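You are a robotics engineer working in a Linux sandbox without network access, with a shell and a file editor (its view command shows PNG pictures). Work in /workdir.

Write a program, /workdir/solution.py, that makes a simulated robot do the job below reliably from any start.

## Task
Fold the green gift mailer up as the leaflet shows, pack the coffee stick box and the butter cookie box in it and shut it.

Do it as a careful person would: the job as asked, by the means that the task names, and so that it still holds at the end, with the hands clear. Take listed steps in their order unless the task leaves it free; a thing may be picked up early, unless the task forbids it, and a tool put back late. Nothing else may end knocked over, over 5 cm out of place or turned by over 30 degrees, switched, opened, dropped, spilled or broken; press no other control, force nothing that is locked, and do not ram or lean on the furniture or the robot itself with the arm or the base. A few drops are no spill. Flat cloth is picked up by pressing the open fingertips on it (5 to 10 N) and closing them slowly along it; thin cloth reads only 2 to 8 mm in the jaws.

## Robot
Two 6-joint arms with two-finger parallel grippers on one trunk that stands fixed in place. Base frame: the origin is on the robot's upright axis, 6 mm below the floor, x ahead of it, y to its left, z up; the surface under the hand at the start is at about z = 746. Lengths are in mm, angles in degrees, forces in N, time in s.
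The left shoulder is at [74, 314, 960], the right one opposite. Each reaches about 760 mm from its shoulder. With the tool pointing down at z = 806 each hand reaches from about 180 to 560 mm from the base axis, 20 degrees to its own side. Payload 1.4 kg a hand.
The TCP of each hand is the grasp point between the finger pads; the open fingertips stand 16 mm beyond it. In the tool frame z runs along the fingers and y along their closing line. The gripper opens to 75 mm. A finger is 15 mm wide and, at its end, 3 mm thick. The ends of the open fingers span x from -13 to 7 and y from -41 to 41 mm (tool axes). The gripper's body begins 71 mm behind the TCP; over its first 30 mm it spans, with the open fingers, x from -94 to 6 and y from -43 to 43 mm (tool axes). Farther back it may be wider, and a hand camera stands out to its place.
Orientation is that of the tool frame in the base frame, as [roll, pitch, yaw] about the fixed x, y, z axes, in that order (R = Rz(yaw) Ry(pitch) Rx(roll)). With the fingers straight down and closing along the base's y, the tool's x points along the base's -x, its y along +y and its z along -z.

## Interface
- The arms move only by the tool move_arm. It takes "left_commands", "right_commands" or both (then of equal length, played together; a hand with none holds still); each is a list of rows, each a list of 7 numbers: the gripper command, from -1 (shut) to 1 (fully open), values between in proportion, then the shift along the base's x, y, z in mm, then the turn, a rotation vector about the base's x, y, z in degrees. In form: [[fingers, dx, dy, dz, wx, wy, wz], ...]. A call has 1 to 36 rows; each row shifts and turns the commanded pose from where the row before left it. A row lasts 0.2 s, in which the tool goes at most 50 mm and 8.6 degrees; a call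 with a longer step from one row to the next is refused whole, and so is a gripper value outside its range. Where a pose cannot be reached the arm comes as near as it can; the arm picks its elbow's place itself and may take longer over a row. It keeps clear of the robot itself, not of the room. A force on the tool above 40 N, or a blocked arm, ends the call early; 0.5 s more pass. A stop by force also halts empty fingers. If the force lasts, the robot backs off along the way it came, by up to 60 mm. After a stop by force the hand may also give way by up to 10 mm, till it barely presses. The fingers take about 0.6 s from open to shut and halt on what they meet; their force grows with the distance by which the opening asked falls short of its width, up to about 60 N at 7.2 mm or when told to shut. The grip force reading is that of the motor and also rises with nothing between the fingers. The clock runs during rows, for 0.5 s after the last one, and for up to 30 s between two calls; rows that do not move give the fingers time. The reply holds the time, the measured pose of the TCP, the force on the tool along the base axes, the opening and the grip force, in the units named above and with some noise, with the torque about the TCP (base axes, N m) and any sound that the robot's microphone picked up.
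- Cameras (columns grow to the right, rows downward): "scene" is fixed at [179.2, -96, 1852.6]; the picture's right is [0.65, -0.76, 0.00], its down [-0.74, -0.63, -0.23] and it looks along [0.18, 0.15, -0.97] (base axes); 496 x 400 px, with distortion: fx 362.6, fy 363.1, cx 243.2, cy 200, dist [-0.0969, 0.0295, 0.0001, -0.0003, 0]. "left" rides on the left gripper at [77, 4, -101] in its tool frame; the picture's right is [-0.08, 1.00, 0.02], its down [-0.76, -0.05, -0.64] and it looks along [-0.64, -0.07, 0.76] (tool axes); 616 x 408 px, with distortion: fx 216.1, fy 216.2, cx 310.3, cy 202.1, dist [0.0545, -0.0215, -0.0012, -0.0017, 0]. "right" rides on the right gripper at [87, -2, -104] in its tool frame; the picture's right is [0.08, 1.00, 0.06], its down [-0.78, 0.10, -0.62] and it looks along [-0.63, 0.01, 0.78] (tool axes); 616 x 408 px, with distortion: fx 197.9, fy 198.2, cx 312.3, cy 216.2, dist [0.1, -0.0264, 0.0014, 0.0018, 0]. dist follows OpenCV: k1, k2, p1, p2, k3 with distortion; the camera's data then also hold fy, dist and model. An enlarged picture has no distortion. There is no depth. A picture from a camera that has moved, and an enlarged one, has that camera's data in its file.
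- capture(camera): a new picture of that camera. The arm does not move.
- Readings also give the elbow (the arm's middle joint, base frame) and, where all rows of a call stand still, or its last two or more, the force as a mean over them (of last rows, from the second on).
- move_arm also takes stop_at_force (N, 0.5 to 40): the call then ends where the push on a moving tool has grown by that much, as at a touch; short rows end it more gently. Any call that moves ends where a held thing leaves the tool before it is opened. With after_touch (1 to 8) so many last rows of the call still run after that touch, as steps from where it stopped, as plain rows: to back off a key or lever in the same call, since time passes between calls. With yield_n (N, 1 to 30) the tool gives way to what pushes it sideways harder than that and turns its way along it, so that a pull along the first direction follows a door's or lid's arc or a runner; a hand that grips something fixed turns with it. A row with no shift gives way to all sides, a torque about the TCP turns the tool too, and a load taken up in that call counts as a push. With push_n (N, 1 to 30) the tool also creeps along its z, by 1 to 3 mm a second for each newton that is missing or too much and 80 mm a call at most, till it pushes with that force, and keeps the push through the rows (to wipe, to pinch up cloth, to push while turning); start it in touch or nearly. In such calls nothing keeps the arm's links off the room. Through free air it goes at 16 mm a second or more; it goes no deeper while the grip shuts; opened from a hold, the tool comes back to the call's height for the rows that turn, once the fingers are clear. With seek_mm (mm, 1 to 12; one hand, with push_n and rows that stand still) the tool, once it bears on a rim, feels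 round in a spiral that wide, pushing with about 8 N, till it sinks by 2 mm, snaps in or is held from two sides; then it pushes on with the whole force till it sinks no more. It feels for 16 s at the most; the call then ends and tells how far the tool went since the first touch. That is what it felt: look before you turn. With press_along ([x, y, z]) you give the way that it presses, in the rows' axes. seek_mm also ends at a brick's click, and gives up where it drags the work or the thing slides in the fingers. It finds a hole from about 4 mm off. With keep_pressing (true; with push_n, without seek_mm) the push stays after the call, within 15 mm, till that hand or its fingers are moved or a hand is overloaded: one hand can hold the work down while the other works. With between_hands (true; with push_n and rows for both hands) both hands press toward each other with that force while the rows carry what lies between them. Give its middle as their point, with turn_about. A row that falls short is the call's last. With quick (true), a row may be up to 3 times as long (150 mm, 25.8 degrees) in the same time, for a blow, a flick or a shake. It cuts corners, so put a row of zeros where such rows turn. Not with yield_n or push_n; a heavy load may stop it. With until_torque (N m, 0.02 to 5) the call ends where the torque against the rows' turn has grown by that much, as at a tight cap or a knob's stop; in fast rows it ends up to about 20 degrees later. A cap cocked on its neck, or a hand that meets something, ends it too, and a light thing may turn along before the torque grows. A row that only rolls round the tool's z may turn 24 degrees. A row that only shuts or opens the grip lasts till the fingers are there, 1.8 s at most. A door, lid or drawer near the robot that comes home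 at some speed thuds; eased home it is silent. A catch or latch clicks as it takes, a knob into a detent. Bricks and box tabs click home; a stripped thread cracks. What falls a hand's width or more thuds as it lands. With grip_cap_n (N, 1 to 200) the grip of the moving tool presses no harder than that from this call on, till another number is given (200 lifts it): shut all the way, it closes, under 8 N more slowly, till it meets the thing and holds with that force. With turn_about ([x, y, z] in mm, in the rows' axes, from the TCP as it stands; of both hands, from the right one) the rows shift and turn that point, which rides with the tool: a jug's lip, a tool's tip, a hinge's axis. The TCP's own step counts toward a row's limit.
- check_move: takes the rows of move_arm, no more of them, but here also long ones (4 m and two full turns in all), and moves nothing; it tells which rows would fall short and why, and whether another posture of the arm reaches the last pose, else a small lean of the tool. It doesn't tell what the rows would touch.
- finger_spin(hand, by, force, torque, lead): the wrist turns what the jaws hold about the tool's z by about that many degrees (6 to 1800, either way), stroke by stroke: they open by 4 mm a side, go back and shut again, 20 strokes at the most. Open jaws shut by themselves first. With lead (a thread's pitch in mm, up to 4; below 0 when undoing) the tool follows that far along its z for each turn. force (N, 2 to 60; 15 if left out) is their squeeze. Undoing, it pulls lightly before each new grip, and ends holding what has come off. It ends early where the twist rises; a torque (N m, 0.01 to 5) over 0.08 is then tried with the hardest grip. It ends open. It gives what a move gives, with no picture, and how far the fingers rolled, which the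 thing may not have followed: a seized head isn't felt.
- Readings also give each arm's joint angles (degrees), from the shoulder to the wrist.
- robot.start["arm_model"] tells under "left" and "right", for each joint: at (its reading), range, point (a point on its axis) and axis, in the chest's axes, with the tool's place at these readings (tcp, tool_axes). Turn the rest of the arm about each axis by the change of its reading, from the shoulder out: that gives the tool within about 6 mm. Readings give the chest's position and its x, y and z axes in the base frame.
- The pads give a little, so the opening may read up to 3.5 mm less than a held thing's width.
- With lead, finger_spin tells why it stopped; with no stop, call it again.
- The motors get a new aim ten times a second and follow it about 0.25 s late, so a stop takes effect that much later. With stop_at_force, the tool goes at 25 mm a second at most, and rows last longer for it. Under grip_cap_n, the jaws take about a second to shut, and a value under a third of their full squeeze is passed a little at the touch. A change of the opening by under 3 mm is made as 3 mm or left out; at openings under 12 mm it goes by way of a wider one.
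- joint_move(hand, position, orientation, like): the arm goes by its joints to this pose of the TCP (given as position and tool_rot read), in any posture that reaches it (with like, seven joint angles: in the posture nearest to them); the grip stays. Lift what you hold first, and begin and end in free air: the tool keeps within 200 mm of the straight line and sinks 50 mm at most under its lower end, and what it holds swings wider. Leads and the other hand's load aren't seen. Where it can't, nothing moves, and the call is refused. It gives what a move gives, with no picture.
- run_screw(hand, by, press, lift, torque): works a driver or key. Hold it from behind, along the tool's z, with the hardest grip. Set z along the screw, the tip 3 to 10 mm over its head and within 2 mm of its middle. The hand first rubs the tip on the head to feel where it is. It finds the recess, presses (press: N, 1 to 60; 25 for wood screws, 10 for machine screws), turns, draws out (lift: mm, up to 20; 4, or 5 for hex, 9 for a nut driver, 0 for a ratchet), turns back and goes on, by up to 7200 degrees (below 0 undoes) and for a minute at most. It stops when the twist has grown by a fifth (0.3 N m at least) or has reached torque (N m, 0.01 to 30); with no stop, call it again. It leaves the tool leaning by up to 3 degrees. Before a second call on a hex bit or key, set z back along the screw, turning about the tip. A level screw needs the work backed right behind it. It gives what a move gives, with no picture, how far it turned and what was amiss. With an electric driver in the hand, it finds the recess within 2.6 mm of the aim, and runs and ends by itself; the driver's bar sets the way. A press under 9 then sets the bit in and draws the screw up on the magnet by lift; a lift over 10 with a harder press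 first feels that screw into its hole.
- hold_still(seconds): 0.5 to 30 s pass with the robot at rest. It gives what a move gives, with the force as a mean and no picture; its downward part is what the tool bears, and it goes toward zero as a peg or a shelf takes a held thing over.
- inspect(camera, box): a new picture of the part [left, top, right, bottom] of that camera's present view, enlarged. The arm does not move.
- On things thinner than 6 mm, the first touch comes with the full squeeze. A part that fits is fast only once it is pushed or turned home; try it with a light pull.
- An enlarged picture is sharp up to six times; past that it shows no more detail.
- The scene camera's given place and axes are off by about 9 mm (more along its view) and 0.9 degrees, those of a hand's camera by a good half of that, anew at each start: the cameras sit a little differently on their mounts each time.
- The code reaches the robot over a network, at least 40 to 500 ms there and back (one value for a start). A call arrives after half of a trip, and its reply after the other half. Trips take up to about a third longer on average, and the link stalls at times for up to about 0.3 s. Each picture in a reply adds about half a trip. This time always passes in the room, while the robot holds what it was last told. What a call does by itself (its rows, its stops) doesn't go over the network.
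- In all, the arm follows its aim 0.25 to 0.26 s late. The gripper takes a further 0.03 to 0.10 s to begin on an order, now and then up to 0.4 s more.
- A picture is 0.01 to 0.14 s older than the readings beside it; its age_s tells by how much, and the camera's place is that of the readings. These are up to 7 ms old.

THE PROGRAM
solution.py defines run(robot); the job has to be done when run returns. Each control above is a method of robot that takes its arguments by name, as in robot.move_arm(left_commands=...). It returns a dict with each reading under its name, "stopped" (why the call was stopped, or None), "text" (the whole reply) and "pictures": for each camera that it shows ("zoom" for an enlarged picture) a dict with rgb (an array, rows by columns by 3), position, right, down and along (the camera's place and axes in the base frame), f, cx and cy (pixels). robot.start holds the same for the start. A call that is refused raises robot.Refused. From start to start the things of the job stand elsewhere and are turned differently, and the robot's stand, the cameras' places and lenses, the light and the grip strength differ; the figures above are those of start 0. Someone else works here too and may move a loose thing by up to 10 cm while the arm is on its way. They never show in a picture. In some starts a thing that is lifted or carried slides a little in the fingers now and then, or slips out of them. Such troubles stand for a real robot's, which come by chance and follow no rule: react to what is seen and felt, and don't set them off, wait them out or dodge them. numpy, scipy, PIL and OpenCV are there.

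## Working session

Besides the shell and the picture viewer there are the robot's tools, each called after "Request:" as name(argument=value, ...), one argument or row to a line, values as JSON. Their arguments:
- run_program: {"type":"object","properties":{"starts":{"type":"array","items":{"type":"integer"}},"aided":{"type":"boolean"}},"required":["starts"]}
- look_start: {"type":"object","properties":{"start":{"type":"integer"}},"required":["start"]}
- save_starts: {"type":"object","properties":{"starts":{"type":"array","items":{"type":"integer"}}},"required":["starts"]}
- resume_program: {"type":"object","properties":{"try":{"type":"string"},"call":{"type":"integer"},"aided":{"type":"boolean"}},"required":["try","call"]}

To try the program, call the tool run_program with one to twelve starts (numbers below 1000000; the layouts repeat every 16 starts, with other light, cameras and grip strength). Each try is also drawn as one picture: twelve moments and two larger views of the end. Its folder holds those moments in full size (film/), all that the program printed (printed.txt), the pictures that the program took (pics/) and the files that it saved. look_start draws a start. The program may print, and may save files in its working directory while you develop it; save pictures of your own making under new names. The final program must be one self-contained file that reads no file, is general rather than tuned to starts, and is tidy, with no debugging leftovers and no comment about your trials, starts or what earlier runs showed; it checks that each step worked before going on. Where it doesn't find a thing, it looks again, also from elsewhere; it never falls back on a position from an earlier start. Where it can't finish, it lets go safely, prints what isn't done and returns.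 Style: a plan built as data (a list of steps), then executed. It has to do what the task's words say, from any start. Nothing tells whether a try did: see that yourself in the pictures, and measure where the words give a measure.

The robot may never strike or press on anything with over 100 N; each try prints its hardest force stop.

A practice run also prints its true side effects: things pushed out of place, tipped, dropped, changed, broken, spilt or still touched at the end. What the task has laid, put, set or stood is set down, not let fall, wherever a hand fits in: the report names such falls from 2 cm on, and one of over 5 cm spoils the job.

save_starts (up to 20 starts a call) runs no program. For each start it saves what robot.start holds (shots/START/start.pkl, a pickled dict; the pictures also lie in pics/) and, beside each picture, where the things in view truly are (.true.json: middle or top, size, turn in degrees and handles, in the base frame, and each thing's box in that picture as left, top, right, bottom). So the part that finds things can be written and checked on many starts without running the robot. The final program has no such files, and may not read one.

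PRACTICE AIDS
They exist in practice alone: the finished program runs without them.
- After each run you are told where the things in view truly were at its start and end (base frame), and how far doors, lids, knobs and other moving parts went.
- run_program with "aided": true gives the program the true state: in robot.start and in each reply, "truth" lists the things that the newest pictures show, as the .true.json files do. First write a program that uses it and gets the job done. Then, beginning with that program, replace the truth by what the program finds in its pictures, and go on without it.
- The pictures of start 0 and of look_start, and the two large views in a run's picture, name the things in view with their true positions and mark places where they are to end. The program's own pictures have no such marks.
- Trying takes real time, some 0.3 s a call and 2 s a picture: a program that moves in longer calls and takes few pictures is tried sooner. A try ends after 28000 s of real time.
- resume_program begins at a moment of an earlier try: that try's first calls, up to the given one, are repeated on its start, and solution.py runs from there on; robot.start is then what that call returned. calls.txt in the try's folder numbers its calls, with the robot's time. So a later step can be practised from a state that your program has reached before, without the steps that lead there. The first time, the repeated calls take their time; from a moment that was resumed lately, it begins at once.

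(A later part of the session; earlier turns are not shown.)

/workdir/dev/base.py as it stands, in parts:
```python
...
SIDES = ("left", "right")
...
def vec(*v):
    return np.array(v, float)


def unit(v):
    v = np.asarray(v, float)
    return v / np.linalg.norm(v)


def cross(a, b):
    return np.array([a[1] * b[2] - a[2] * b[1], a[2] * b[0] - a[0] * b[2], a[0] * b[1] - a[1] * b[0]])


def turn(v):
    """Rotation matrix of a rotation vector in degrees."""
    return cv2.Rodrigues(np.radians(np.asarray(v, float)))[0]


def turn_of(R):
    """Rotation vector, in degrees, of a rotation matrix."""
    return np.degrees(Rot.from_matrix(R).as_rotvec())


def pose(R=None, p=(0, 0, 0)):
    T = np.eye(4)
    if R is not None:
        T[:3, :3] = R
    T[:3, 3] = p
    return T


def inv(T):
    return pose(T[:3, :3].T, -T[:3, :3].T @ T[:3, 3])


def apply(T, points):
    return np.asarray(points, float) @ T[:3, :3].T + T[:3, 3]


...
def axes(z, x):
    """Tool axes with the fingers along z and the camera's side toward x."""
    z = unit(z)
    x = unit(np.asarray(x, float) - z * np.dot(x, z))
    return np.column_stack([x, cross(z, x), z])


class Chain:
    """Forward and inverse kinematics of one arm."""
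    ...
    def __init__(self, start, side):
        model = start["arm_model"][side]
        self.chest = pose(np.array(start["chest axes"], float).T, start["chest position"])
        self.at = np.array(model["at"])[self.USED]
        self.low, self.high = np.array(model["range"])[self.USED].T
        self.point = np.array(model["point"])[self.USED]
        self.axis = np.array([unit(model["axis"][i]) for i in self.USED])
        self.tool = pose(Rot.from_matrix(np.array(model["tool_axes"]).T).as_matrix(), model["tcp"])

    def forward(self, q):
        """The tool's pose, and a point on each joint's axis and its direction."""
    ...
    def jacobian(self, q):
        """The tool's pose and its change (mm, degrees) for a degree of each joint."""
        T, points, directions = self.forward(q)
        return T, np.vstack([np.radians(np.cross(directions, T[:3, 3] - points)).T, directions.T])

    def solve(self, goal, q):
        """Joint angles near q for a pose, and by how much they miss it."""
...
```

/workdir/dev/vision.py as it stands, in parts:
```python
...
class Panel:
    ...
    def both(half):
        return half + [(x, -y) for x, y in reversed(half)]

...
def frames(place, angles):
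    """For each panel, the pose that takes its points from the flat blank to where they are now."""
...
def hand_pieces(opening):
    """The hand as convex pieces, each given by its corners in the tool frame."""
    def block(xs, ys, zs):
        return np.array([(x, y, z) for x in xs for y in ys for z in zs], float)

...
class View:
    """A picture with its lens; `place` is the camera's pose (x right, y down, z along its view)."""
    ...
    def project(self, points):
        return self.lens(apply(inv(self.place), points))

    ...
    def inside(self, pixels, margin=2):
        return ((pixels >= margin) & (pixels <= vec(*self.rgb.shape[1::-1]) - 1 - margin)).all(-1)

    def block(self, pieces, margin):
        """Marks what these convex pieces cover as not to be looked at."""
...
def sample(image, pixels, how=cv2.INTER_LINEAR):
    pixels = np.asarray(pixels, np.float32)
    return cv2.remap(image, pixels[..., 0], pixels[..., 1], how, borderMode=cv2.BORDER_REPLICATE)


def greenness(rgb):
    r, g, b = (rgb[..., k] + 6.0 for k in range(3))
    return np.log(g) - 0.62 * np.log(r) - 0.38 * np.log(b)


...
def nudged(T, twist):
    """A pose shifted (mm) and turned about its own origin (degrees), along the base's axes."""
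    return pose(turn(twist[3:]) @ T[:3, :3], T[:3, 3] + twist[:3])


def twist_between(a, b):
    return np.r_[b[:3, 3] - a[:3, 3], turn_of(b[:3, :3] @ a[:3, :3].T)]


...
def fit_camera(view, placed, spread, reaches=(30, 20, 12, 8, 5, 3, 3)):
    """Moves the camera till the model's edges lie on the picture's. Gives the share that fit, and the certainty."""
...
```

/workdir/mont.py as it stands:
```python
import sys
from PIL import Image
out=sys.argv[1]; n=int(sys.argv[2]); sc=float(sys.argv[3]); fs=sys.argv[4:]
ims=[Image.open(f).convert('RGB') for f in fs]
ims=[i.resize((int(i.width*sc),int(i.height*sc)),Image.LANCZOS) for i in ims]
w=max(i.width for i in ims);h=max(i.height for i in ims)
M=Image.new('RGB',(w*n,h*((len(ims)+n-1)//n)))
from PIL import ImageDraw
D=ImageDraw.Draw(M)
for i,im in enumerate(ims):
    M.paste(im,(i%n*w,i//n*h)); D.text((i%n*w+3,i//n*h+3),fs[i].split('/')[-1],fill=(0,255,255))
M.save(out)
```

```bash
cd /workdir; cat > dev/arms.py <<'E'


# ---------------------------------------------------------------- the arms

TIP = vec(0, 0, 16)
WIDE = 75.0
EASY = vec(0, 30, 100, 45, 90, 0)


class Trouble(Exception):
    """A step did not work."""


def carried(R, offset):
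    """Turns a twist in the axes R, about a point `offset` short of the tool, into the tool's own twist."""
    A = np.zeros((6, 6))
    A[:3, :3] = A[3:, 3:] = R
    A[:3, 3:] = np.radians(np.cross(R.T, offset)).T
    return A


def between(a, b, share):
    """The pose part way from a to b, with the fingertips on a straight line."""
    R = turn(turn_of(b[:3, :3] @ a[:3, :3].T) * share) @ a[:3, :3]
    return pose(R, (1 - share) * apply(a, TIP) + share * apply(b, TIP) - R @ TIP)


def rows_needed(a, b, speed, spin=7.0):
    far = max(np.linalg.norm(b[:3, 3] - a[:3, 3]), np.linalg.norm(apply(b, TIP) - apply(a, TIP)))
    return max(1, math.ceil(far / speed - 1e-6), math.ceil(np.linalg.norm(twist_between(a, b)[3:]) / spin - 1e-6))


class Arm:
    """One arm. Its readings are corrected by a linear model of its errors, which is learnt from pictures."""
    SPREAD = np.r_[[2.0] * 6, [1.5] * 3, [0.7] * 3, [12.0] * 3, [1.5] * 3, 0.15, 0.15, 0.6, 1.2, [0.8] * 6]

    def __init__(self, start, side):
        self.side, self.chain = side, Chain(start, side)
        self.forget()
        self.update(start)
        self.eye = inv(self.reading) @ View(start["pictures"][side]).given
        self.sent, self.aim, self.trim, self.gap = self.reading, self.reading, np.zeros(6), WIDE

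    def forget(self):
        self.certainty, self.evidence = np.diag(self.SPREAD ** -2), np.zeros(len(self.SPREAD))
        self.errors = np.zeros(len(self.SPREAD))

    def update(self, reply):
        def get(name):
            return reply[f"{self.side}_{name}"]

        self.reading = pose(Rot.from_euler("xyz", get("tool_rot"), degrees=True).as_matrix(), get("position"))
        self.q = np.array(get("joint angles"))[Chain.USED]
        self.opening, self.force = get("opening"), np.array(get("contact_force"))

    def terms(self, q):
        """How the tool's pose changes with each error: joint zeros, hand, mount, sag and joint scales."""
        T, J = self.chain.jacobian(q)
        _, points, directions = self.chain.forward(q)
        weights = [((points[1] + points[2]) / 2, 12, 1), ((points[2] + points[3]) / 2, 9, 2), (points[3], 4, 2),
                   (apply(T, (-44, 0, -170)), 7, 4), (apply(T, (-40, 0, -90)), 7, 5)]
        load = [sum(directions[j] @ cross(p - points[j], -Z) * w for p, w, last in weights if last >= j) / 1000
                for j in range(6)]
        return np.hstack([J, carried(T[:3, :3], np.zeros(3)), carried(np.eye(3), T[:3, 3] - vec(400, 0, 750)),
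                          (J * load)[:, 1:5], J * (q - EASY) / 100])

    def learn(self, seen, certainty, q, reading):
        """Takes in that the camera was seen at a pose, when the arm read as given."""
        tool = seen @ inv(self.eye)
        A = carried(np.eye(3), tool[:3, 3] - seen[:3, 3])
        doubt = 0.15 * A @ np.linalg.inv(certainty + 1e-4 * np.eye(6)) @ A.T + np.diag([0.16] * 3 + [0.01] * 3)
        terms = self.terms(q)
        weighted = terms.T @ np.linalg.inv(doubt)
        self.certainty = self.certainty + weighted @ terms
        self.evidence = self.evidence + weighted @ twist_between(reading, tool)
        self.errors = np.linalg.solve(self.certainty, self.evidence)

    @property
    def tool(self):
        return nudged(self.reading, self.terms(self.q) @ self.errors)

    def order_for(self, aim, q):
        """The pose to command so that the tool comes to `aim`, kept within the joints' range, and the joint angles."""
        q, _ = self.chain.solve(aim, q)
        order = nudged(aim, self.trim - self.terms(q) @ self.errors)
        q, miss = self.chain.solve(order, q)
        return (order if miss < 0.5 else self.chain.forward(q)[0]), q

    def miss(self, aim):
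        return self.chain.solve(aim, EASY)[1]

    def pieces(self):
        """The arm and hand as convex pieces in the base frame."""
        _, points, _ = self.chain.forward(self.q)
        ball = np.array([unit((x, y, z)) for x in (-1, 0, 1) for y in (-1, 0, 1) for z in (-1, 0, 1) if x or y or z])
        tool = self.tool
        bend = points[2] + 60 * unit(cross(points[3] - points[2], cross(Z, points[3] - points[0])))
        links = [(points[0], points[1], 55), (points[1], points[2], 48), (points[2], bend, 48), (bend, points[3], 45),
                 (points[3], points[4], 42)]
        return ([np.vstack([a + r * ball, b + r * ball]) for a, b, r in links]
                + [apply(tool, piece) for piece in hand_pieces(self.opening)])


class Body:
    """Both arms and the cameras."""

    def __init__(self, robot):
        self.robot = robot
        self.arms = {side: Arm(robot.start, side) for side in SIDES}
        self.scene = View(robot.start["pictures"]["scene"])
        self.sounds = []

    def play(self, paths, **options):
        """Plays, for each hand named, a list of (pose, opening), one for each row."""
        count = max(len(path) for path in paths.values())
        for first in range(0, count, 36):
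            call = {}
            for side, path in paths.items():
                arm, rows = self.arms[side], []
                q = arm.q
                for k in range(first, min(first + 36, count)):
                    arm.aim, arm.gap = path[min(k, len(path) - 1)]
                    order, q = arm.order_for(arm.aim, q)
                    step = twist_between(arm.sent, order)
                    step /= max(1, np.linalg.norm(step[:3]) / 49, np.linalg.norm(step[3:]) / 8.4)
                    arm.sent = nudged(arm.sent, step)
                    rows.append([float(np.clip(2 * arm.gap / WIDE - 1, -1, 1)), *step.tolist()])
                call[f"{side}_commands"] = rows
            reply = self.robot.move_arm(**call, **options)
            self.take(reply)
            short = [key for key in reply if "out of reach" in key]
            if reply["stopped"] or short:
                for side in paths:
                    arm = self.arms[side]
                    arm.sent, arm.aim, arm.trim = arm.reading, arm.tool, np.zeros(6)
                raise Trouble(f"a move ended early: {reply['stopped'] or short[0]}")

    def take(self, reply):
        self.reply = reply
        for arm in self.arms.values():
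            arm.update(reply)

    def move(self, speed=20.0, **ways):
        """Takes each hand named through its stations, together: poses, openings, or pairs of both."""
        paths = {side: [(self.arms[side].aim, self.arms[side].gap)] for side in ways}
        for k in range(max(len(way) for way in ways.values())):
            goals = {}
            for side, way in ways.items():
                T, gap = paths[side][-1]
                station = way[k] if k < len(way) else (T, gap)
                goals[side] = (station if isinstance(station, tuple)
                               else (station, gap) if isinstance(station, np.ndarray) else (T, station))
            count = max(max(rows_needed(paths[side][-1][0], T, speed), math.ceil(abs(gap - paths[side][-1][1]) / 25))
                        for side, (T, gap) in goals.items())
            for side, (T, gap) in goals.items():
                T0, gap0 = paths[side][-1]
                paths[side] += [(between(T0, T, i / count), gap0 + (gap - gap0) * i / count) for i in range(1, count + 1)]
        self.play({side: path[1:] for side, path in paths.items()})

    def settle(self, *sides, within=0.8, tries=3):
        """Trims the commands of hands in free air till they stand where they are aimed."""
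        for _ in range(tries):
            off = {side: twist_between(self.arms[side].tool, self.arms[side].aim) for side in sides}
            off = {side: twist for side, twist in off.items() if np.abs(twist[:3]).max() > within}
            if not off:
                return
            for side, twist in off.items():
                arm = self.arms[side]
                arm.trim = np.clip(arm.trim + twist * vec(0.9, 0.9, 0.9, 0.3, 0.3, 0.3), -vec(9, 9, 14, 2, 2, 2),
                                   vec(9, 9, 14, 2, 2, 2))
            self.move(**{side: [self.arms[side].aim] for side in off})

    def hand_view(self, side):
        arm = self.arms[side]
        view = View(self.robot.capture(camera=side)["pictures"][side])
        view.place = arm.tool @ arm.eye
        view.block([apply(arm.tool, piece) for piece in hand_pieces(arm.opening)], 4)
        view.block(self.arms[other(side)].pieces(), 5)
        return view

    def scene_view(self, points=None):
        """A picture from the scene camera, enlarged to show just these points if any are given."""
        if points is None:
            view = View(self.robot.capture(camera="scene")["pictures"]["scene"])
        else:
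            pixels, size = self.scene.project(points), vec(*self.scene.rgb.shape[1::-1])
            low = np.clip(pixels.min(0), 0, size - 30)
            box = [*low.tolist(), *np.clip(pixels.max(0), low + 30, size).tolist()]
            view = View(self.robot.inspect(camera="scene", box=[round(v) for v in box])["pictures"]["zoom"])
        view.place = self.scene.place
        for arm in self.arms.values():
            view.block(arm.pieces(), 4)
        return view


def other(side):
    return SIDES[side == "left"]


def sign(side):
    return 1 if side == "left" else -1


def tip_at(point, z=-Z, x=-X, tip=TIP):
    """The tool's pose with its fingers along z, its camera toward x and the given point of the hand at `point`."""
    R = axes(z, x)
    return pose(R, np.asarray(point, float) - R @ np.asarray(tip, float))
E
cat > dev/calib.py <<'E'


# ---------------------------------------------------------------- finding the blank and calibrating on it

TABLE_GUESS = 744.0


def from_above(view, image, height, low, high, cell):
    """An image of the view laid onto a level plane (rows along x, columns along y), and where that is valid."""
    x, y = np.meshgrid(np.arange(low[0], high[0], cell), np.arange(low[1], high[1], cell), indexing="ij")
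    pixels = view.project(np.stack([x, y, np.full(x.shape, height)], -1))
    return sample(image, pixels), view.inside(pixels) & (sample(view.blocked, pixels, cv2.INTER_NEAREST) == 0)


def search_blank(view, height):
    """The pose at which the flat blank best covers the green in a picture, and how well (1 at best)."""
    cell, low, radius = 5.0, vec(-100, -800), 62
    colours, valid = from_above(view, view.smooth, height, low, (1100, 800), cell)
    green = (np.where(greenness(colours) > GREEN, 1, -1) * valid).astype(np.float32)
    best = (-np.inf, None)
    for yaw in range(-180, 180, 3):
        T = pose(turn(Z * yaw)) @ pose(p=(-60, 0, 0))
        shape = np.zeros((2 * radius + 1,) * 2, np.uint8)
        for panel in PANELS.values():
            corners = (apply(T, panel.outline)[:, 1::-1] / cell + radius) * 16
            cv2.fillConvexPoly(shape, np.round(corners).astype(np.int32), 1, shift=4)
        template = 2.0 * shape - cv2.dilate(shape, np.ones((9, 9), np.uint8))
        _, score, _, (column, row) = cv2.minMaxLoc(cv2.matchTemplate(green, template.astype(np.float32), cv2.TM_CCORR))
        if score / np.abs(template).sum() > best[0]:
            best = (score / np.abs(template).sum(), pose(p=(*(low + cell * vec(row + radius, column + radius)), height)) @ T)
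    return best[1], best[0]


def find_fingertip(view, tip, root):
    """The pixel of the dark finger's end near `tip`; `root` is a pixel farther up that finger."""
    length = np.linalg.norm(tip - root)
    ahead = (tip - root) / length
    across = vec(-ahead[1], ahead[0])
    a, b = np.meshgrid(np.arange(-1.2 * length, 0.9 * length, 0.5), np.arange(-length, length, 0.5), indexing="ij")
    light = sample(view.smooth, tip + a[..., None] * ahead + b[..., None] * across)[..., 1]
    dark = light < (np.percentile(light, 3) + np.median(light)) / 2
    count, labels, stats, _ = cv2.connectedComponentsWithStats(dark.astype(np.uint8))
    if count < 2:
        return None
    finger = labels == 1 + stats[1:, cv2.CC_STAT_AREA].argmax()
    end = a[finger].max()
    if end > 0.8 * length or not finger[0].any():
        return None
    return tip + end * ahead + b[finger & (a > end - 0.1 * length)].mean() * across


def seen_tips(opening):
    return np.array([(5.6, s * (opening / 2 + 1.1), 15.6) for s in (1, -1)])


def place_eye(body, side):
    """Finds the hand camera's place on the hand from where it sees the open fingertips. Tells whether it did."""
    arm = body.arms[side]
    tips = seen_tips(arm.opening)
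    whole = View(body.robot.start["pictures"][side])
    whole.place = arm.eye
    pixels = whole.project(tips)
    box = [round(v) for v in (*(pixels.min(0) - 28), *(pixels.max(0) + 28))]
    view = View(body.robot.inspect(camera=side, box=box)["pictures"]["zoom"])
    view.place = arm.eye
    found = [find_fingertip(view, a, b) for a, b in zip(view.project(tips), view.project(tips - 22 * Z))]
    if any(pixel is None for pixel in found):
        return None
    rays = view.rays(found) @ arm.eye[:3, :3].T
    flat = [np.eye(3) - np.outer(unit(ray), unit(ray)) for ray in rays]
    place = np.linalg.solve(sum(flat), sum(F @ tip for F, tip in zip(flat, tips)))
    if np.linalg.norm(flat[0] @ (tips[0] - place)) > 1.2 or np.linalg.norm(place - arm.eye[:3, 3]) > 15:
        return None
    return place


def parked(side):
    return tip_at((250, sign(side) * 480, 930))


def find_blank(body):
    """The flat blank's pose. The scene camera's place is corrected to agree with it."""
    place, score = search_blank(body.scene_view(), TABLE_GUESS)
    view = body.scene_view(apply(place, np.vstack([panel.outline for panel in PANELS.values()])))
    given = view.place
    fit_camera(view, frames(place, {}), [60, 60, 30, 0.01, 0.01, 4])
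    place = given @ inv(view.place) @ place
    place = pose(turn(Z * heading(place)), place[:3, 3])
    view.place = given
    share, _ = fit_camera(view, frames(place, {}), [30, 30, 30, 2, 2, 2], (5, 3, 3))
    body.scene.place = view.place
    say('blank', place[:3, 3], heading(place), score, share)
    return place


def heading(T):
    return math.degrees(math.atan2(T[1, 0], T[0, 0]))


def looking_poses(arm, place, count):
    """Poses over the blank, with the camera toward it, that differ as much as possible in what they tell."""
    rng, poses = np.random.default_rng(1), []
    outline = apply(place, np.vstack([panel.points[panel.cut] for panel in PANELS.values()]))
    for _ in range(1500):
        point = apply(place, (rng.uniform(-110, 130), sign(arm.side) * rng.uniform(-40, 170), rng.uniform(75, 130)))
        R = turn((rng.uniform(-45, 45), rng.uniform(-40, 35), 0)) @ turn(Z * rng.uniform(-150, 150))
        T = tip_at(point, R @ -Z, R @ -X)
        q = apply(inv(T @ arm.eye), outline)
        shown = (np.abs(q[:, 0]) < 1.2 * q[:, 2]) & (q[:, 1] > -0.85 * q[:, 2]) & (q[:, 1] < 0.3 * q[:, 2])
        lowest = apply(T, np.vstack(hand_pieces(WIDE) + [arm.eye[None, :3, 3]]))[:, 2].min() - place[2, 3]
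        if shown.mean() > 0.55 and lowest > 45:
            q, miss = arm.chain.solve(T, EASY)
            if miss < 0.5 and (q > arm.chain.low + 8).all() and (q < arm.chain.high - 8).all() and q[2] > 40:
                poses.append((T, q, arm.terms(q) * vec(2, 2, 2, 8, 8, 8)[:, None]))
        if len(poses) == 70:
            break
    chosen, certainty = [], np.diag(arm.SPREAD ** -2)
    for _ in range(min(count, len(poses))):
        T, q, A = poses.pop(int(np.argmax([np.linalg.slogdet(certainty + A.T @ A)[1] for _, _, A in poses])))
        chosen.append((T, q))
        certainty = certainty + A.T @ A
    route, q = [], arm.q
    while chosen:
        T, q = chosen.pop(int(np.argmin([np.linalg.norm(to - q) for _, to in chosen])))
        route.append(T)
    return route


def swing(body, floor, **goals):
    """Takes hands to poses far off by turning their joints evenly, the fingertips no lower than `floor`."""
    ways = {}
    for side, (goal, gap) in goals.items():
        arm = body.arms[side]
        first, last = arm.chain.solve(arm.aim, arm.q)[0], arm.chain.solve(goal, EASY)[0]
        ways[side] = (arm, first, last, goal, gap)
    count = max(rows_needed(arm.aim, goal, 45) for arm, _, _, goal, _ in ways.values())
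    while True:
        paths = {}
        for side, (arm, first, last, goal, gap) in ways.items():
            poses = [arm.chain.forward(first + (last - first) * k / count)[0] for k in range(1, count)]
            lowest = min(floor, apply(arm.aim, TIP)[2], apply(goal, TIP)[2])
            paths[side] = [arm.aim] + [pose(p=Z * max(0, lowest - apply(T, TIP)[2])) @ T for T in poses] + [goal]
        if count > 90 or all(rows_needed(a, b, 46, 7.8) == 1 for path in paths.values() for a, b in zip(path, path[1:])):
            break
        count += 1 + count // 8
    body.play({side: [(T, ways[side][4]) for T in path[1:]] for side, path in paths.items()})


def calibrate(body, side, place):
    """Learns one arm's errors from its camera's pictures of the flat blank."""
    arm, sights, eyes = body.arms[side], [], []
    arm.forget()
    for T in looking_poses(arm, place, 11):
        swing(body, place[2, 3] + 75, **{side: (T, WIDE)})
        body.move(**{side: [T]})
        view = body.hand_view(side)
        before = view.place
        share, certainty = fit_camera(view, frames(place, {}), [15, 15, 15, 4, 4, 4], (40, 30, 30, 20, 12, 8, 5, 3, 3))
        say(side, round(share, 2), twist_between(before @ inv(arm.eye), view.place @ inv(arm.eye)), twist_between(arm.sent, arm.reading))
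        if share > 0.3:
            sights.append((view.place, certainty, arm.q, arm.reading))
            arm.learn(*sights[-1])
        view.place = arm.eye
        around = view.project(seen_tips(arm.opening))[:, None] + [(u, v) for u in (-16, 0, 16) for v in (-18, -10)] 
        beside = view.project(seen_tips(arm.opening))[:, None] + [(-20, 5), (20, 5)]
        light = sample(view.smooth, np.concatenate([around, beside], 1))[..., 1]
        if len(eyes) < 3 and (light.min(1) > np.maximum(0.75 * light.max(1), 55)).all():
            eyes += [eye for eye in [place_eye(body, side)] if eye is not None]
    say('eyes', np.array(eyes) - arm.eye[:3, 3])
    arm.eye[:3, 3] = np.median(eyes, 0)
    arm.forget()
    for sight in sights:
        arm.learn(*sight)
    swing(body, place[2, 3] + 75, **{side: (parked(side), WIDE)})
E
cat > dev/devtools.py <<'E'

import pickle, time, base64, zlib, traceback
np.set_printoptions(precision=1,suppress=True,linewidth=200)
_OUT=None; DEV={'truth':{},'n':0,'log':[],'t0':time.time()}
def say(*a):
    global _OUT
    if _OUT is None: _OUT=open('out.txt','w')
    print(f"[{DEV['n']}]",*[round(x,2) if isinstance(x,float) else x for x in a],file=_OUT,flush=True)
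STD=('position','tool_rot','contact_force','ft_torque','opening','gripper_force','joint angles','elbow','mean force','axes','z of','time','text','pictures','stopped','truth','taken','enlarged')
class Spy:
    def __init__(s,robot): s._r=robot; s.start=robot.start; s.Refused=robot.Refused
    def __getattr__(s,n):
        f=getattr(s._r,n)
        def g(**k):
            r=f(**k); DEV['n']+=1
            if n not in('inspect','capture'):
                ex={k:v for k,v in r.items() if not k.endswith(STD)}
                if r['stopped'] or ex: say('NOTE',r['stopped'],ex)
            else:
                DEV['last']={t['name'].replace('green gift mailer','').strip():t for t in r.get('truth') or []}
                DEV['truth'].update(DEV['last']); DEV['pic']=list(r['pictures'].values())[0]
            return r
        return g
SHORT={'front wall':'front','back wall':'back','tuck flap':'tuck','lid':'lid'}
for _s in SIDES: SHORT.update({f'{_s} outer wall':f'{_s} outer',f'{_s} wall top':f'{_s} top',f'{_s} inner wall':f'{_s} inner',f'{_s} lid wing':f'{_s} wing',f'{_s} front ear':f'{_s} front ear',f'{_s} back ear':f'{_s} back ear'})
def brief(A): return ' '.join(f"{n.replace('left ','L').replace('right ','R').replace('front ear','fe').replace('back ear','be')}={A[n]:.0f}" for n in CREASES if n in A)
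def true_angles(T): return {SHORT[n]:t['now'] for n,t in T.items() if n in SHORT}
def snap(body,place,tag,cams=('scene',),at=(20,0,30),half=190):
    DEV['truth']={}; vs=[]
    for c in cams:
        v=body.scene_view(apply(place,vec(*at)+half*0.75*np.array([(1,0,0),(-1,0,0),(0,1,0),(0,-1,0),(0,0,.8)]))) if c=='scene' else body.hand_view(c)
        cv2.imwrite(f"s_{DEV['n']:04d}_{tag}_{c[0]}.png",(255*(v.rgb/255)**0.7).astype('uint8')[...,::-1]); vs.append((c,DEV['pic'],v.place,np.packbits(v.blocked)))
    T=DEV['truth']; m=T.get('',{})
    say('SNAP',tag,m.get('centre'),m.get('yaw'),m.get('tilt'),brief(true_angles(T)))
    DEV['log'].append(dict(tag=tag,views=vs,truth=T,place=place,n=DEV['n']))
def where(body,place,side):
    a=body.arms[side]; B=inv(place)
    say('  ',side,'tip',apply(B@a.tool,TIP),'aim',apply(B@a.aim,TIP),'F',B[:3,:3]@a.force,'open',a.opening,'q',a.q.round())
def checkpoint(name,body,**more):
    r=body.robot; body.robot=None
    keep=(body.scene.rgb,body.scene.smooth); body.scene.rgb=body.scene.rgb*0; body.scene.smooth=None
    pics={k:{**p,'rgb':p['rgb']*0} for k,p in r.start['pictures'].items()}
    open(f'ck_{name}.pkl','wb').write(zlib.compress(pickle.dumps(plain(dict(body=body,pics=pics,**more)))))
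    body.robot=r; body.scene.rgb,body.scene.smooth=keep
    say('CHECKPOINT',name,'call',DEV['n'],'time',body.reply['time'],'real',round(time.time()-DEV['t0']))
def plain(o):
    if isinstance(o,dict): return {k:plain(v) for k,v in o.items()}
    if type(o).__name__ in globals() and hasattr(o,'__dict__'): return {'__c':type(o).__name__,**plain(o.__dict__)}
    return o
def unplain(o):
    if isinstance(o,dict):
        d={k:unplain(v) for k,v in o.items() if k!='__c'}
        if '__c' in o:
            x=object.__new__(globals()[o['__c']]); x.__dict__.update(d); return x
        return d
    return o
def restore(robot):
    d=unplain(pickle.loads(zlib.decompress(base64.b64decode(CK))))
    d['body'].robot=robot
    if 'left_position' in robot.start: d['body'].take(robot.start)
    robot.start={**robot.start,'pictures':d['pics']}
    return d
def run(robot):
    try: main(Spy(robot))
    except Exception: say(traceback.format_exc())
    say('END real',round(time.time()-DEV['t0']))
    pickle.dump(DEV['log'],open('log.pkl','wb'))
E
cat > mk.sh <<'E'
#!/bin/bash
# mk.sh EXPERIMENT [checkpoint.pkl]
cd /workdir
{ for f in $(cat dev/ORDER); do cat dev/$f.py; done; cat dev/devtools.py; if [ -n "$2" ]; then echo "CK='$(base64 -w0 $2)'"; else echo "CK=None"; fi; cat dev/$1.py; } > solution.py
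python3 -m py_compile solution.py
E
chmod +x mk.sh; echo "base vision arms calib" > dev/ORDER
sed -i 's/self.low, self.high = np.array(model\["range"\])\[self.USED\].T/self.low, self.high = (np.array(model["range"])[self.USED] + (1, -1)).T/' dev/base.py
cat > dev/e3.py <<'E'
def main(robot):
    body=Body(robot)
    swing(body,900,**{s:(parked(s),WIDE) for s in SIDES})
    place=find_blank(body)
    for s in SIDES: calibrate(body,s,place)
    snap(body,place,'flat',half=300)
    checkpoint('cal',body,place=place)
    for s in SIDES:
        P=lambda z: place@tip_at((0,sign(s)*50,z),x=(-1,sign(s)*.5,0))
        swing(body,850,**{s:(P(40),0)})
        body.move(**{s:[P(10)]}); body.settle(s); where(body,place,s)
        for z in (6,4,2,0,-2,-5,-10,-15,-20,-10,0,5):
            body.move(**{s:[P(z)]}); where(body,place,s)
        body.move(**{s:[P(60)]})
        swing(body,850,**{s:(parked(s),0)})
    snap(body,place,'flat',half=300)
E
./mk.sh e3
cat > last.sh <<'E'
#!/bin/bash
# last.sh [ncol scale glob] : print out.txt of the newest run and montage its snaps
cd /workdir; d=$(ls -d runs/* | tail -1); echo $d $(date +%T); cat $d/out.txt | cut -c1-230
[ -n "$1" ] && python3 mont.py pics/m.png $1 $2 $(ls $d/s_*${3}*.png)
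E
chmod +x last.sh
```

```text
(no output)
```

Request:
run_program(
  starts=[15],
  aided=true,
)

```text
start 15: the program ran to its end; ended at 129 s after 114 calls; force stops 0; side effects: none; picture: runs/007_start15/film.png
truly, at the start (base frame, mm): green gift mailer middle [372.0, 36.0, 750.0], turned -97.0 degrees; coffee stick box middle [484.0, 309.0, 758.0], turned -63.0 degrees; green gift mailer inside top [376.0, 35.0, 752.0], turned -97.0 degrees; butter cookie box middle [377.0, -385.0, 758.0], turned -45.0 degrees; green gift mailer right wall top middle [353.0, -118.0, 750.0], turned to 0.0 degrees (shut 90.0, open 0.0); green gift mailer right outer wall middle [357.0, -83.0, 750.0], turned to -0.0 degrees (shut 90.0, open 0.0); green gift mailer right front ear middle [275.0, -62.0, 750.0], turned to -0.0 degrees (shut 90.0, open 0.0); green gift mailer right inner wall middle [349.0, -152.0, 750.0], turned to 0.0 degrees (shut 90.0, open 0.0); green gift mailer right back ear middle [442.0, -83.0, 750.0], turned to 0.0 degrees (shut 90.0, open 0.0); green gift mailer front wall middle [287.0, 46.0, 750.0], turned to 0.0 degrees (shut 90.0, open 0.0); green gift mailer back wall middle [457.0, 25.0, 750.0], turned to -0.0 degrees (shut 90.0, open 0.0); green gift mailer right lid wing middle [528.0, -84.0, 750.0], turned to 0.0 degrees (shut 90.0, open 0.0); green gift mailer left front ear middle [302.0, 154.0, 750.0], turned to -0.0 degrees (shut 90.0, open 0.0); green gift mailer lid middle [540.0, 15.0, 750.0], turned to -0.0 degrees (shut 90.0, open 0.0); green gift mailer left outer wall middle [386.0, 155.0, 750.0], turned to -0.0 degrees (shut 90.0, open 0.0); green gift mailer left inner wall middle [395.0, 223.0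, 750.0], turned to 0.0 degrees (shut 90.0, open 0.0)
truly, at the end (base frame, mm): green gift mailer middle [372.0, 36.0, 750.0], turned -97.0 degrees; coffee stick box middle [484.0, 309.0, 758.0], turned -63.0 degrees; green gift mailer inside top [376.0, 35.0, 752.0], turned -97.0 degrees; butter cookie box middle [377.0, -385.0, 758.0], turned -45.0 degrees; red station plug middle [383.0, -509.0, 754.0], turned 80.0 degrees; yellow station plug middle [377.0, -543.0, 754.0], turned 80.0 degrees; purple station plug middle [370.0, -578.0, 754.0], turned 80.0 degrees; green gift mailer left inner wall middle [395.0, 223.0, 750.0], turned to -0.0 degrees (shut 90.0, open 0.0); green station plug middle [542.0, 410.0, 755.0], turned -99.0 degrees; green gift mailer left wall top middle [391.0, 189.0, 750.0], turned to -0.0 degrees (shut 90.0, open 0.0); green gift mailer left front ear middle [302.0, 154.0, 750.0], turned to 0.0 degrees (shut 90.0, open 0.0); green gift mailer left outer wall middle [386.0, 155.0, 750.0], turned to 0.0 degrees (shut 90.0, open 0.0); green gift mailer right inner wall middle [349.0, -152.0, 750.0], turned to -0.0 degrees (shut 90.0, open 0.0); blue station plug middle [608.0, 444.0, 755.0], turned -134.0 degrees; green gift mailer right wall top middle [353.0, -118.0, 750.0], turned to -0.0 degrees (shut 90.0, open 0.0)
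truly, parts that move: green gift mailer right wall top turns from 90 (shut) to 0 (open) degrees: 0 at the start, 0 to 0 on the way, -0 at the end; green gift mailer right outer wall turns from 90 (shut) to 0 (open) degrees: -0 at the start, -0 to -0 on the way, 0 at the end; green gift mailer right front ear turns from 90 (shut) to 0 (open) degrees: -0 at the start, -0 to -0 on the way, 0 at the end; green gift mailer right inner wall turns from 90 (shut) to 0 (open) degrees: 0 at the start, 0 to 0 on the way, -0 at the end; green gift mailer right back ear turns from 90 (shut) to 0 (open) degrees: 0 at the start, 0 to 0 on the way, 0 at the end; green gift mailer front wall turns from 90 (shut) to 0 (open) degrees: 0 at the start, 0 to 0 on the way, 0 at the end; green gift mailer back wall turns from 90 (shut) to 0 (open) degrees: -0 at the start, -0 to -0 on the way, -0 at the end; green gift mailer right lid wing turns from 90 (shut) to 0 (open) degrees: 0 at the start, 0 to 0 on the way, 0 at the end
```

```bash
cd /workdir; ./last.sh
```

```text
runs/007_start15 14:05:18
[3] blank [373.5  51.3 733.1] -7.64 0.73 0.69
[6] left 0.58 [  9.7   9.3 -22.5  -0.    0.8  -2.8] [-0.4 -0.2  3.2  0.2 -0.4 -0.1]
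[9] left 0.61 [-7.8  6.  -5.8  1.4  0.7 -0.3] [ 1.5 -0.2  2.6 -0.3 -0.1  0.3]
[13] left 0.57 [-5.2  2.  -2.  -0.5  0.4  0. ] [-0.3  0.5 -1.8 -0.1  0.3  0.5]
[16] left 0.78 [ 3.4 -2.1  4.2  0.1 -0.1  0.2] [-1.2 -0.5 -0.8  0.1  0.2 -0.2]
[19] left 0.43 [-0.1  1.  -1.2 -0.1  0.2 -0. ] [-0.1  2.  -0.8  0.   0.7  0.3]
[22] left 0.6 [0.9 0.5 0.4 0.3 0.1 0.2] [-0.3  0.7 -2.8  0.1  0.3 -0.1]
[25] left 0.48 [ 0.3 -0.5  1.2 -0.1 -0.2 -0.2] [ 0.2  0.4  1.2  0.3 -0.2 -0. ]
[28] left 0.58 [-0.7 -0.1  0.8  0.   0.1  0.1] [-0.7 -0.2 -2.1  0.5 -0.1 -0.2]
[31] left 0.78 [-0.4  0.1 -0.5 -0.1  0.3  0.2] [ 1.1  1.6  0.1  0.2 -0.5  0.1]
[34] left 0.54 [-0.1  1.4 -0.4  0.   0.1  0.3] [-1.5  2.3  1.   0.1 -0.5  0.1]
[38] left 0.83 [ 0.9  1.1  0.8 -0.1 -0.3  0.2] [-0.3  0.1  1.8 -0.3 -0.1 -0. ]
[38] eyes [[-4.  -0.1  5. ]]
[42] right 0.77 [-7.3 12.2 -9.5  0.8 -2.1 -1.4] [ 2.  -0.3  4.6 -0.2 -0.4 -0.3]
[45] right 0.7 [ 1.5  1.1 -0.1  0.4  0.2  0.1] [-0.8  0.3 -0.   0.3  0.3 -0.3]
[48] right 0.63 [-0.7 -1.8 -1.7 -0.1  0.   0.1] [-1.6  2.2  2.6  0.3 -0.1 -0.2]
[51] right 0.66 [ 1.4  4.3  2.  -0.1  0.2  0.2] [-0.3  0.7  0.2  0.3 -0.1 -0. ]
[54] right 0.56 [-0.6 -0.8  0.8  0.  -0.3 -0.1] [ 3.4 -1.6  3.7  0.3 -0.8 -0.4]
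[58] right 0.7 [ 5.6 -0.1 -0.7  0.1 -1.1  0.5] [ 0.3 -0.8 -1.3 -0.5  0.2  0.2]
[61] right 0.74 [ 0.1  1.4 -0.1 -0.   0.2  0.1] [ 1.1  1.1  2.   0.2 -0.4  0.6]
[64] right 0.57 [-0.   2.8 -0.5  0.  -0.   0. ] [ 0.3  0.2 -1.6 -0.   0.3 -0.2]
[68] right 0.57 [ 0.4  1.   0.3 -0.2 -0.  -0.3] [ 0.2 -0.1 -0.6 -0.3  0.5  0.1]
[71] right 0.63 [-0.4 -0.3 -0.5  0.1  0.1  0.2] [-0.5 -0.4 -0.2 -0.5  0.1  0.3]
[74] right 0.65 [-0.6 -0.3 -0.4  0.1  0.5  0.1] [-0.1 -0.5 -0.2 -0.4 -0.1 -0.5]
[74] eyes [[ 1.6  1.9 -4.7]
 [ 1.6  2.  -4.7]]
[76] SNAP flat [372.0, 36.0, 750.0] -97.0 0 Lfe=-0 Louter=-0 Ltop=0 Linner=0 Rtop=0 Rinner=0
[76] CHECKPOINT cal call 76 time 88.5 real 69
[81]    left tip [-1.6 51.2  8.7] aim [ 0. 50. 10.] F [-1.1  1.9 -0.4] open 0.0 q [35. 43. 92. 42. 90.  4.]
[82]    left tip [-0.7 49.8  7.9] aim [ 0. 50.  6.] F [-1.2  0.9  0.7] open 0.0 q [35. 43. 92. 42. 90.  4.]
[83]    left tip [-0.3 49.9  5.7] aim [ 0. 50.  4.] F [0.9 0.2 0.9] open 0.0 q [35. 44. 92. 42. 90.  4.]
[84]    left tip [-0.6 49.8  3.4] aim [ 0. 50.  2.] F [-0.1  0.9  0.8] open 0.0 q [35. 44. 92. 41. 90.  4.]
[85]    left tip [-1.1 49.8  1.6] aim [ 0. 50.  0.] F [ 1.7 -0.1  0.5] open 0.0 q [35. 44. 92. 41. 90.  4.]
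[86]    left tip [-1.1 49.8  0.3] aim [ 0. 50. -2.] F [-0.1 -0.3  0.5] open 0.0 q [35. 44. 92. 41. 90.  4.]
[87]    left tip [-0.2 49.9 -1.9] aim [ 0. 50. -5.] F [0.  0.7 1.4] open 0.0 q [35. 44. 92. 40. 90.  4.]
[88]    left tip [-0.1 50.5 -2.5] aim [  0.  50. -10.] F [ 0.7 -0.6  4.8] open 0.0 q [35. 44. 92. 40. 90.  4.]
[89]    left tip [-0.5 49.4 -2.5] aim [  0.  50. -15.] F [ 0.  -0.3  5. ] open 0.0 q [35. 44. 92. 40. 90.  4.]
[90]    left tip [-0.4 49.7 -2.9] aim [  0.  50. -20.] F [-0.3  0.2  8.6] open 0.0 q [35. 44. 92. 40. 90.  4.]
[91]    left tip [-0.2 49.3 -1.8] aim [  0.  50. -10.] F [0.2 0.4 2. ] open 0.0 q [35. 44. 92. 40. 90.  4.]
[92]    left tip [-0.7 49.4 -0.9] aim [ 0. 50.  0.] F [ 4.6 -1.7 -1.7] open 0.0 q [35. 44. 92. 40. 90.  4.]
[93]    left tip [-4.2 51.5  1.1] aim [ 0. 50.  5.] F [-2.5  1.  -1.4] open 0.0 q [35. 44. 92. 42. 90.  4.]
[99]    right tip [  0.5 -49.8  10.4] aim [  0. -50.  10.] F [-0.8  0.3  0.9] open 0.0 q [40. 54. 72. 56. 89. 20.]
[100]    right tip [  0.1 -49.4   7.3] aim [  0. -50.   6.] F [-0.4 -0.4  1.2] open 0.0 q [40. 55. 72. 56. 89. 20.]
[101]    right tip [  0.7 -49.4   4.9] aim [  0. -50.   4.] F [0.3 0.  0.6] open 0.0 q [40. 55. 72. 56. 89. 20.]
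[102]    right tip [  0.2 -50.    2.9] aim [  0. -50.   2.] F [-0.   0.8  0.4] open 0.0 q [40. 55. 72. 55. 89. 20.]
[103]    right tip [ -0.4 -50.2   1.1] aim [  0. -50.   0.] F [-3.5 -3.8  1.5] open 0.0 q [40. 55. 72. 55. 89. 20.]
[104]    right tip [  1.2 -50.8   1.2] aim [  0. -50.  -2.] F [-1.4 -2.   0.9] open 0.0 q [40. 55. 72. 55. 89. 20.]
[105]    right tip [  1.1 -50.6   1.1] aim [  0. -50.  -5.] F [-1.3 -2.6  4.4] open 0.0 q [40. 55. 72. 55. 89. 20.]
[106]    right tip [  0.9 -50.3   0.9] aim [  0. -50. -10.] F [-1.6 -2.4  5.1] open 0.0 q [40. 55. 72. 55. 89. 20.]
[107]    right tip [  0.9 -50.6   0.8] aim [  0. -50. -15.] F [-1.9 -2.6  6. ] open 0.0 q [40. 55. 72. 55. 89. 20.]
[108]    right tip [  0.5 -50.3   0.4] aim [  0. -50. -20.] F [-1.6 -3.2  9.4] open 0.0 q [40. 55. 72. 55. 89. 20.]
[109]    right tip [  1.  -50.3   0.9] aim [  0. -50. -10.] F [-2.3 -1.9  3.4] open 0.0 q [40. 55. 72. 55. 89. 20.]
[110]    right tip [  0.8 -50.6   1.4] aim [  0. -50.   0.] F [0.1 1.1 0.1] open 0.0 q [40. 55. 72. 55. 89. 20.]
[111]    right tip [  0.5 -51.    1.7] aim [  0. -50.   5.] F [-1.2 -1.6 -0.7] open 0.0 q [40. 55. 72. 55. 89. 20.]
[114] SNAP flat [372.0, 36.0, 750.0] -97.0 0 Lfe=0 Louter=0 Ltop=-0 Linner=-0 Rtop=-0 Rinner=-0
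[114] END real 106
```

```bash
cd /workdir; cat > dev/e4.py <<'E'
def main(robot):
    d=restore(robot); body=d['body']; place=d['place']
    H=lambda z: place@tip_at((0,60,z),x=(-1,.5,0))
    def N(y,z,tilt=50,gap=25,x=0):
        zz=vec(0,math.sin(math.radians(tilt)),-math.cos(math.radians(tilt)))
        return place@tip_at((x,y,z),zz,-X,(0,-(gap/2+1.1),16))
    swing(body,850,left=(H(40),0),right=(N(-232,40),25))
    body.move(left=[H(5)],right=[N(-232,8)]); body.settle(*SIDES)
    body.move(5,left=[H(-22)],right=[N(-232,-5)]); where(body,place,'right')
    for y in (-222,-216,-210,-204):
        body.move(3,right=[N(y,-5)]); where(body,place,'right')
    snap(body,place,'push',('scene','right'),at=(0,-170,0),half=90)
    for z in (0,5,10,16):
        body.move(3,right=[N(-204,z)]); where(body,place,'right')
    snap(body,place,'lift',('scene','right'),at=(0,-170,0),half=90)
    body.move(5,right=[N(-190,10)]); where(body,place,'right')
    snap(body,place,'under',('scene','right'),at=(0,-170,0),half=90)
    def A(a,r=105,tilt=50): return N(-88-r*math.cos(math.radians(a)),r*math.sin(math.radians(a)),tilt)
    for a in (20,40,60):
        body.move(10,right=[A(a-10),A(a)]); where(body,place,'right')
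        snap(body,place,f'a{a}',at=(0,-140,30),half=110)
    body.move(10,right=[N(-260,90)])
    snap(body,place,f'free',at=(0,-140,30),half=110)
    robot.hold_still(seconds=10)
    snap(body,place,f'free',at=(0,-140,30),half=110)
    checkpoint('x',body,place=place)
E
./mk.sh e4 runs/007_start15/ck_cal.pkl
```

```text
(no output)
```

Request:
resume_program(
  try="007_start15",
  call=76,
  aided=true,
)

```text
start 15: the program ran to its end; ended at 126 s after 31 calls; force stops 0; side effects: gift mailer is still touched; picture: runs/008_start15/film.png
truly, at the start (base frame, mm): green gift mailer middle [372.0, 36.0, 750.0], turned -97.0 degrees; coffee stick box middle [484.0, 309.0, 758.0], turned -63.0 degrees; green gift mailer inside top [376.0, 35.0, 752.0], turned -97.0 degrees; butter cookie box middle [377.0, -385.0, 758.0], turned -45.0 degrees; green gift mailer right wall top middle [353.0, -118.0, 750.0], turned to 0.0 degrees (shut 90.0, open 0.0); green gift mailer right outer wall middle [357.0, -83.0, 750.0], turned to -0.0 degrees (shut 90.0, open 0.0); green gift mailer right front ear middle [275.0, -62.0, 750.0], turned to -0.0 degrees (shut 90.0, open 0.0); green gift mailer right inner wall middle [349.0, -152.0, 750.0], turned to 0.0 degrees (shut 90.0, open 0.0); green gift mailer right back ear middle [442.0, -83.0, 750.0], turned to 0.0 degrees (shut 90.0, open 0.0); green gift mailer front wall middle [287.0, 46.0, 750.0], turned to 0.0 degrees (shut 90.0, open 0.0); green gift mailer back wall middle [457.0, 25.0, 750.0], turned to -0.0 degrees (shut 90.0, open 0.0); green gift mailer right lid wing middle [528.0, -84.0, 750.0], turned to 0.0 degrees (shut 90.0, open 0.0); green gift mailer left front ear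 middle [302.0, 154.0, 750.0], turned to -0.0 degrees (shut 90.0, open 0.0); green gift mailer lid middle [540.0, 15.0, 750.0], turned to -0.0 degrees (shut 90.0, open 0.0); green gift mailer left outer wall middle [386.0, 155.0, 750.0], turned to -0.0 degrees (shut 90.0, open 0.0); green gift mailer left inner wall middle [395.0, 223.0, 750.0], turned to 0.0 degrees (shut 90.0, open 0.0)
truly, at the end (base frame, mm): green gift mailer middle [375.0, 44.0, 750.0], turned -97.0 degrees; coffee stick box middle [484.0, 309.0, 758.0], turned -63.0 degrees; green gift mailer inside top [379.0, 44.0, 752.0], turned -97.0 degrees; butter cookie box middle [377.0, -385.0, 758.0], turned -45.0 degrees; green gift mailer left outer wall middle [389.0, 163.0, 750.0], turned to 0.0 degrees (shut 90.0, open 0.0); green gift mailer left front ear middle [304.0, 162.0, 750.0], turned to 0.0 degrees (shut 90.0, open 0.0); green gift mailer left wall top middle [394.0, 198.0, 750.0], turned to -0.0 degrees (shut 90.0, open 0.0); green gift mailer left back ear middle [471.0, 142.0, 750.0], turned to 0.0 degrees (shut 90.0, open 0.0); green gift mailer front wall middle [290.0, 54.0, 750.0], turned to 0.0 degrees (shut 90.0, open 0.0); green gift mailer back wall middle [460.0, 34.0, 750.0], turned to -0.0 degrees (shut 90.0, open 0.0); green gift mailer left inner wall middle [398.0, 232.0, 750.0], turned to -0.0 degrees (shut 90.0, open 0.0); green gift mailer right inner wall middle [352.0, -144.0, 750.0], turned to -0.0 degrees (shut 90.0, open 0.0); green gift mailer right wall top middle [356.0, -110.0, 750.0], turned to -0.0 degrees (shut 90.0, open 0.0); green gift mailer left lid wing middle [555.0, 123.0, 750.0], turned to 0.0 degrees (shut 90.0, open 0.0); green gift mailer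 right outer wall middle [360.0, -75.0, 750.0], turned to 0.0 degrees (shut 90.0, open 0.0); green gift mailer lid middle [543.0, 23.0, 750.0], turned to 0.0 degrees (shut 90.0, open 0.0)
truly, parts that move: green gift mailer right wall top turns from 90 (shut) to 0 (open) degrees: 0 at the start, 0 to 0 on the way, -0 at the end; green gift mailer right outer wall turns from 90 (shut) to 0 (open) degrees: -0 at the start, -0 to 0.1 on the way, 0 at the end; green gift mailer right front ear turns from 90 (shut) to 0 (open) degrees: -0 at the start, -0 to -0 on the way, 0 at the end; green gift mailer right inner wall turns from 90 (shut) to 0 (open) degrees: 0 at the start, 0 to 0 on the way, -0 at the end; green gift mailer right back ear turns from 90 (shut) to 0 (open) degrees: 0 at the start, 0 to 0 on the way, 0 at the end; green gift mailer front wall turns from 90 (shut) to 0 (open) degrees: 0 at the start, 0 to 0 on the way, 0 at the end; green gift mailer back wall turns from 90 (shut) to 0 (open) degrees: -0 at the start, -0 to -0 on the way, -0 at the end; green gift mailer right lid wing turns from 90 (shut) to 0 (open) degrees: 0 at the start, 0 to 0 on the way, 0 at the end
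```

```bash
cd /workdir; ./last.sh 4 0.75
```

```text
runs/008_start15 14:07:46
[6]    right tip [  -0.8 -222.5    9.5] aim [   0.  -223.3    5.4] F [-1.6 -0.6  3. ] open 25.0 q [ -5.  40. 122.  20.  40.   2.]
[7]    right tip [   2.4 -215.3   10.1] aim [   0.  -213.3    5.4] F [ 0.1 -3.   2.1] open 25.2 q [ -4.  40. 122.  18.  40.   4.]
[8]    right tip [   3.5 -208.7   10. ] aim [   0.  -207.3    5.4] F [ 1.6 -3.   0.6] open 25.2 q [ -3.  40. 122.  16.  40.   6.]
[9]    right tip [   3.1 -204.5   10. ] aim [   0.  -201.3    5.4] F [ 0.5 -6.8  2.9] open 25.2 q [ -2.  40. 123.  15.  40.   7.]
[10]    right tip [   3.1 -199.5   10. ] aim [   0.  -195.3    5.4] F [ 0.9 -5.5  2. ] open 25.2 q [ -1.  40. 123.  14.  40.   9.]
[12] SNAP push [375.0, 44.0, 750.0] -97.0 0 front=0 back=0 Lfe=0 Lbe=0 Louter=0 Ltop=-0 Linner=-0 Rfe=0 Rbe=0 Router=0 Rtop=0 Rinner=0
[13]    right tip [   2.5 -199.3   10.3] aim [   0.  -195.3   10.4] F [ 0.9 -3.8 -2.9] open 25.2 q [ -1.  39. 123.  14.  41.   9.]
[14]    right tip [   0.3 -195.1   14.3] aim [   0.  -195.3   15.4] F [ 0.5 -0.6  0.3] open 25.2 q [  0.  38. 123.  14.  41.   9.]
[15]    right tip [  -0.5 -194.6   18.6] aim [   0.  -195.3   20.4] F [ 1.5 -0.6 -2.2] open 25.2 q [  0.  37. 123.  15.  41.   9.]
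[16]    right tip [  -0.5 -194.6   24.2] aim [   0.  -195.3   26.4] F [-0.9  0.3 -1.2] open 25.2 q [  0.  36. 123.  16.  41.   9.]
[18] SNAP lift [375.0, 44.0, 750.0] -97.0 0 front=0 back=-0 Lfe=0 Lbe=0 Louter=0 Ltop=-0 Linner=-0 Rfe=0 Rbe=0 Router=0 Rtop=-0 Rinner=-0
[19]    right tip [   1.6 -180.5   23.2] aim [   0.  -181.3   20.4] F [-0.5 -1.   0.4] open 25.2 q [  2.  37. 124.  12.  41.  13.]
[21] SNAP under [375.0, 44.0, 750.0] -97.0 0 front=0 back=-0 Lfe=0 Lbe=0 Louter=0 Ltop=-0 Linner=-0 Rfe=0 Rbe=0 Router=0 Rtop=-0 Rinner=-0
[22]    right tip [  -0.5 -176.7   45.5] aim [   0.  -177.9   46.3] F [ 1.2  0.4 -0.2] open 25.2 q [  3.  32. 124.  16.  41.  14.]
[23] SNAP a20 [375.0, 44.0, 750.0] -97.0 0 front=0 back=-0 Lfe=0 Lbe=0 Louter=0 Ltop=-0 Linner=-0 Rfe=0 Rbe=0 Router=0 Rtop=-0 Rinner=-0
[24]    right tip [  -0.8 -157.7   78.7] aim [   0.  -159.7   77.9] F [ 4.3 -0.2 -1.3] open 25.2 q [  6.  27. 123.  18.  41.  19.]
[25] SNAP a40 [375.0, 44.0, 750.0] -97.0 0 front=0 back=-0 Lfe=0 Lbe=0 Louter=0 Ltop=-0 Linner=-0 Rfe=0 Rbe=0 Router=0 Rtop=-0 Rinner=-0
[26]    right tip [  -1.5 -130.   102. ] aim [   0.  -131.8  101.4] F [-1.3 -1.4  0.1] open 25.2 q [ 11.  24. 121.  18.  42.  26.]
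[27] SNAP a60 [375.0, 44.0, 750.0] -97.0 0 front=0 back=-0 Lfe=0 Lbe=0 Louter=0 Ltop=-0 Linner=-0 Rfe=0 Rbe=0 Router=0 Rtop=-0 Rinner=-0
[29] SNAP free [375.0, 44.0, 750.0] -97.0 0 front=0 back=-0 lid=0 Lfe=0 Lbe=0 Louter=0 Ltop=-0 Linner=-0 Lwing=0 Router=0 Rtop=-0 Rinner=-0
[31] SNAP free [375.0, 44.0, 750.0] -97.0 0 front=0 back=-0 lid=0 Lfe=0 Lbe=0 Louter=0 Ltop=-0 Linner=-0 Lwing=0 Router=0 Rtop=-0 Rinner=-0
[31] CHECKPOINT x call 31 time 114.8 real 95
[31] END real 95
```

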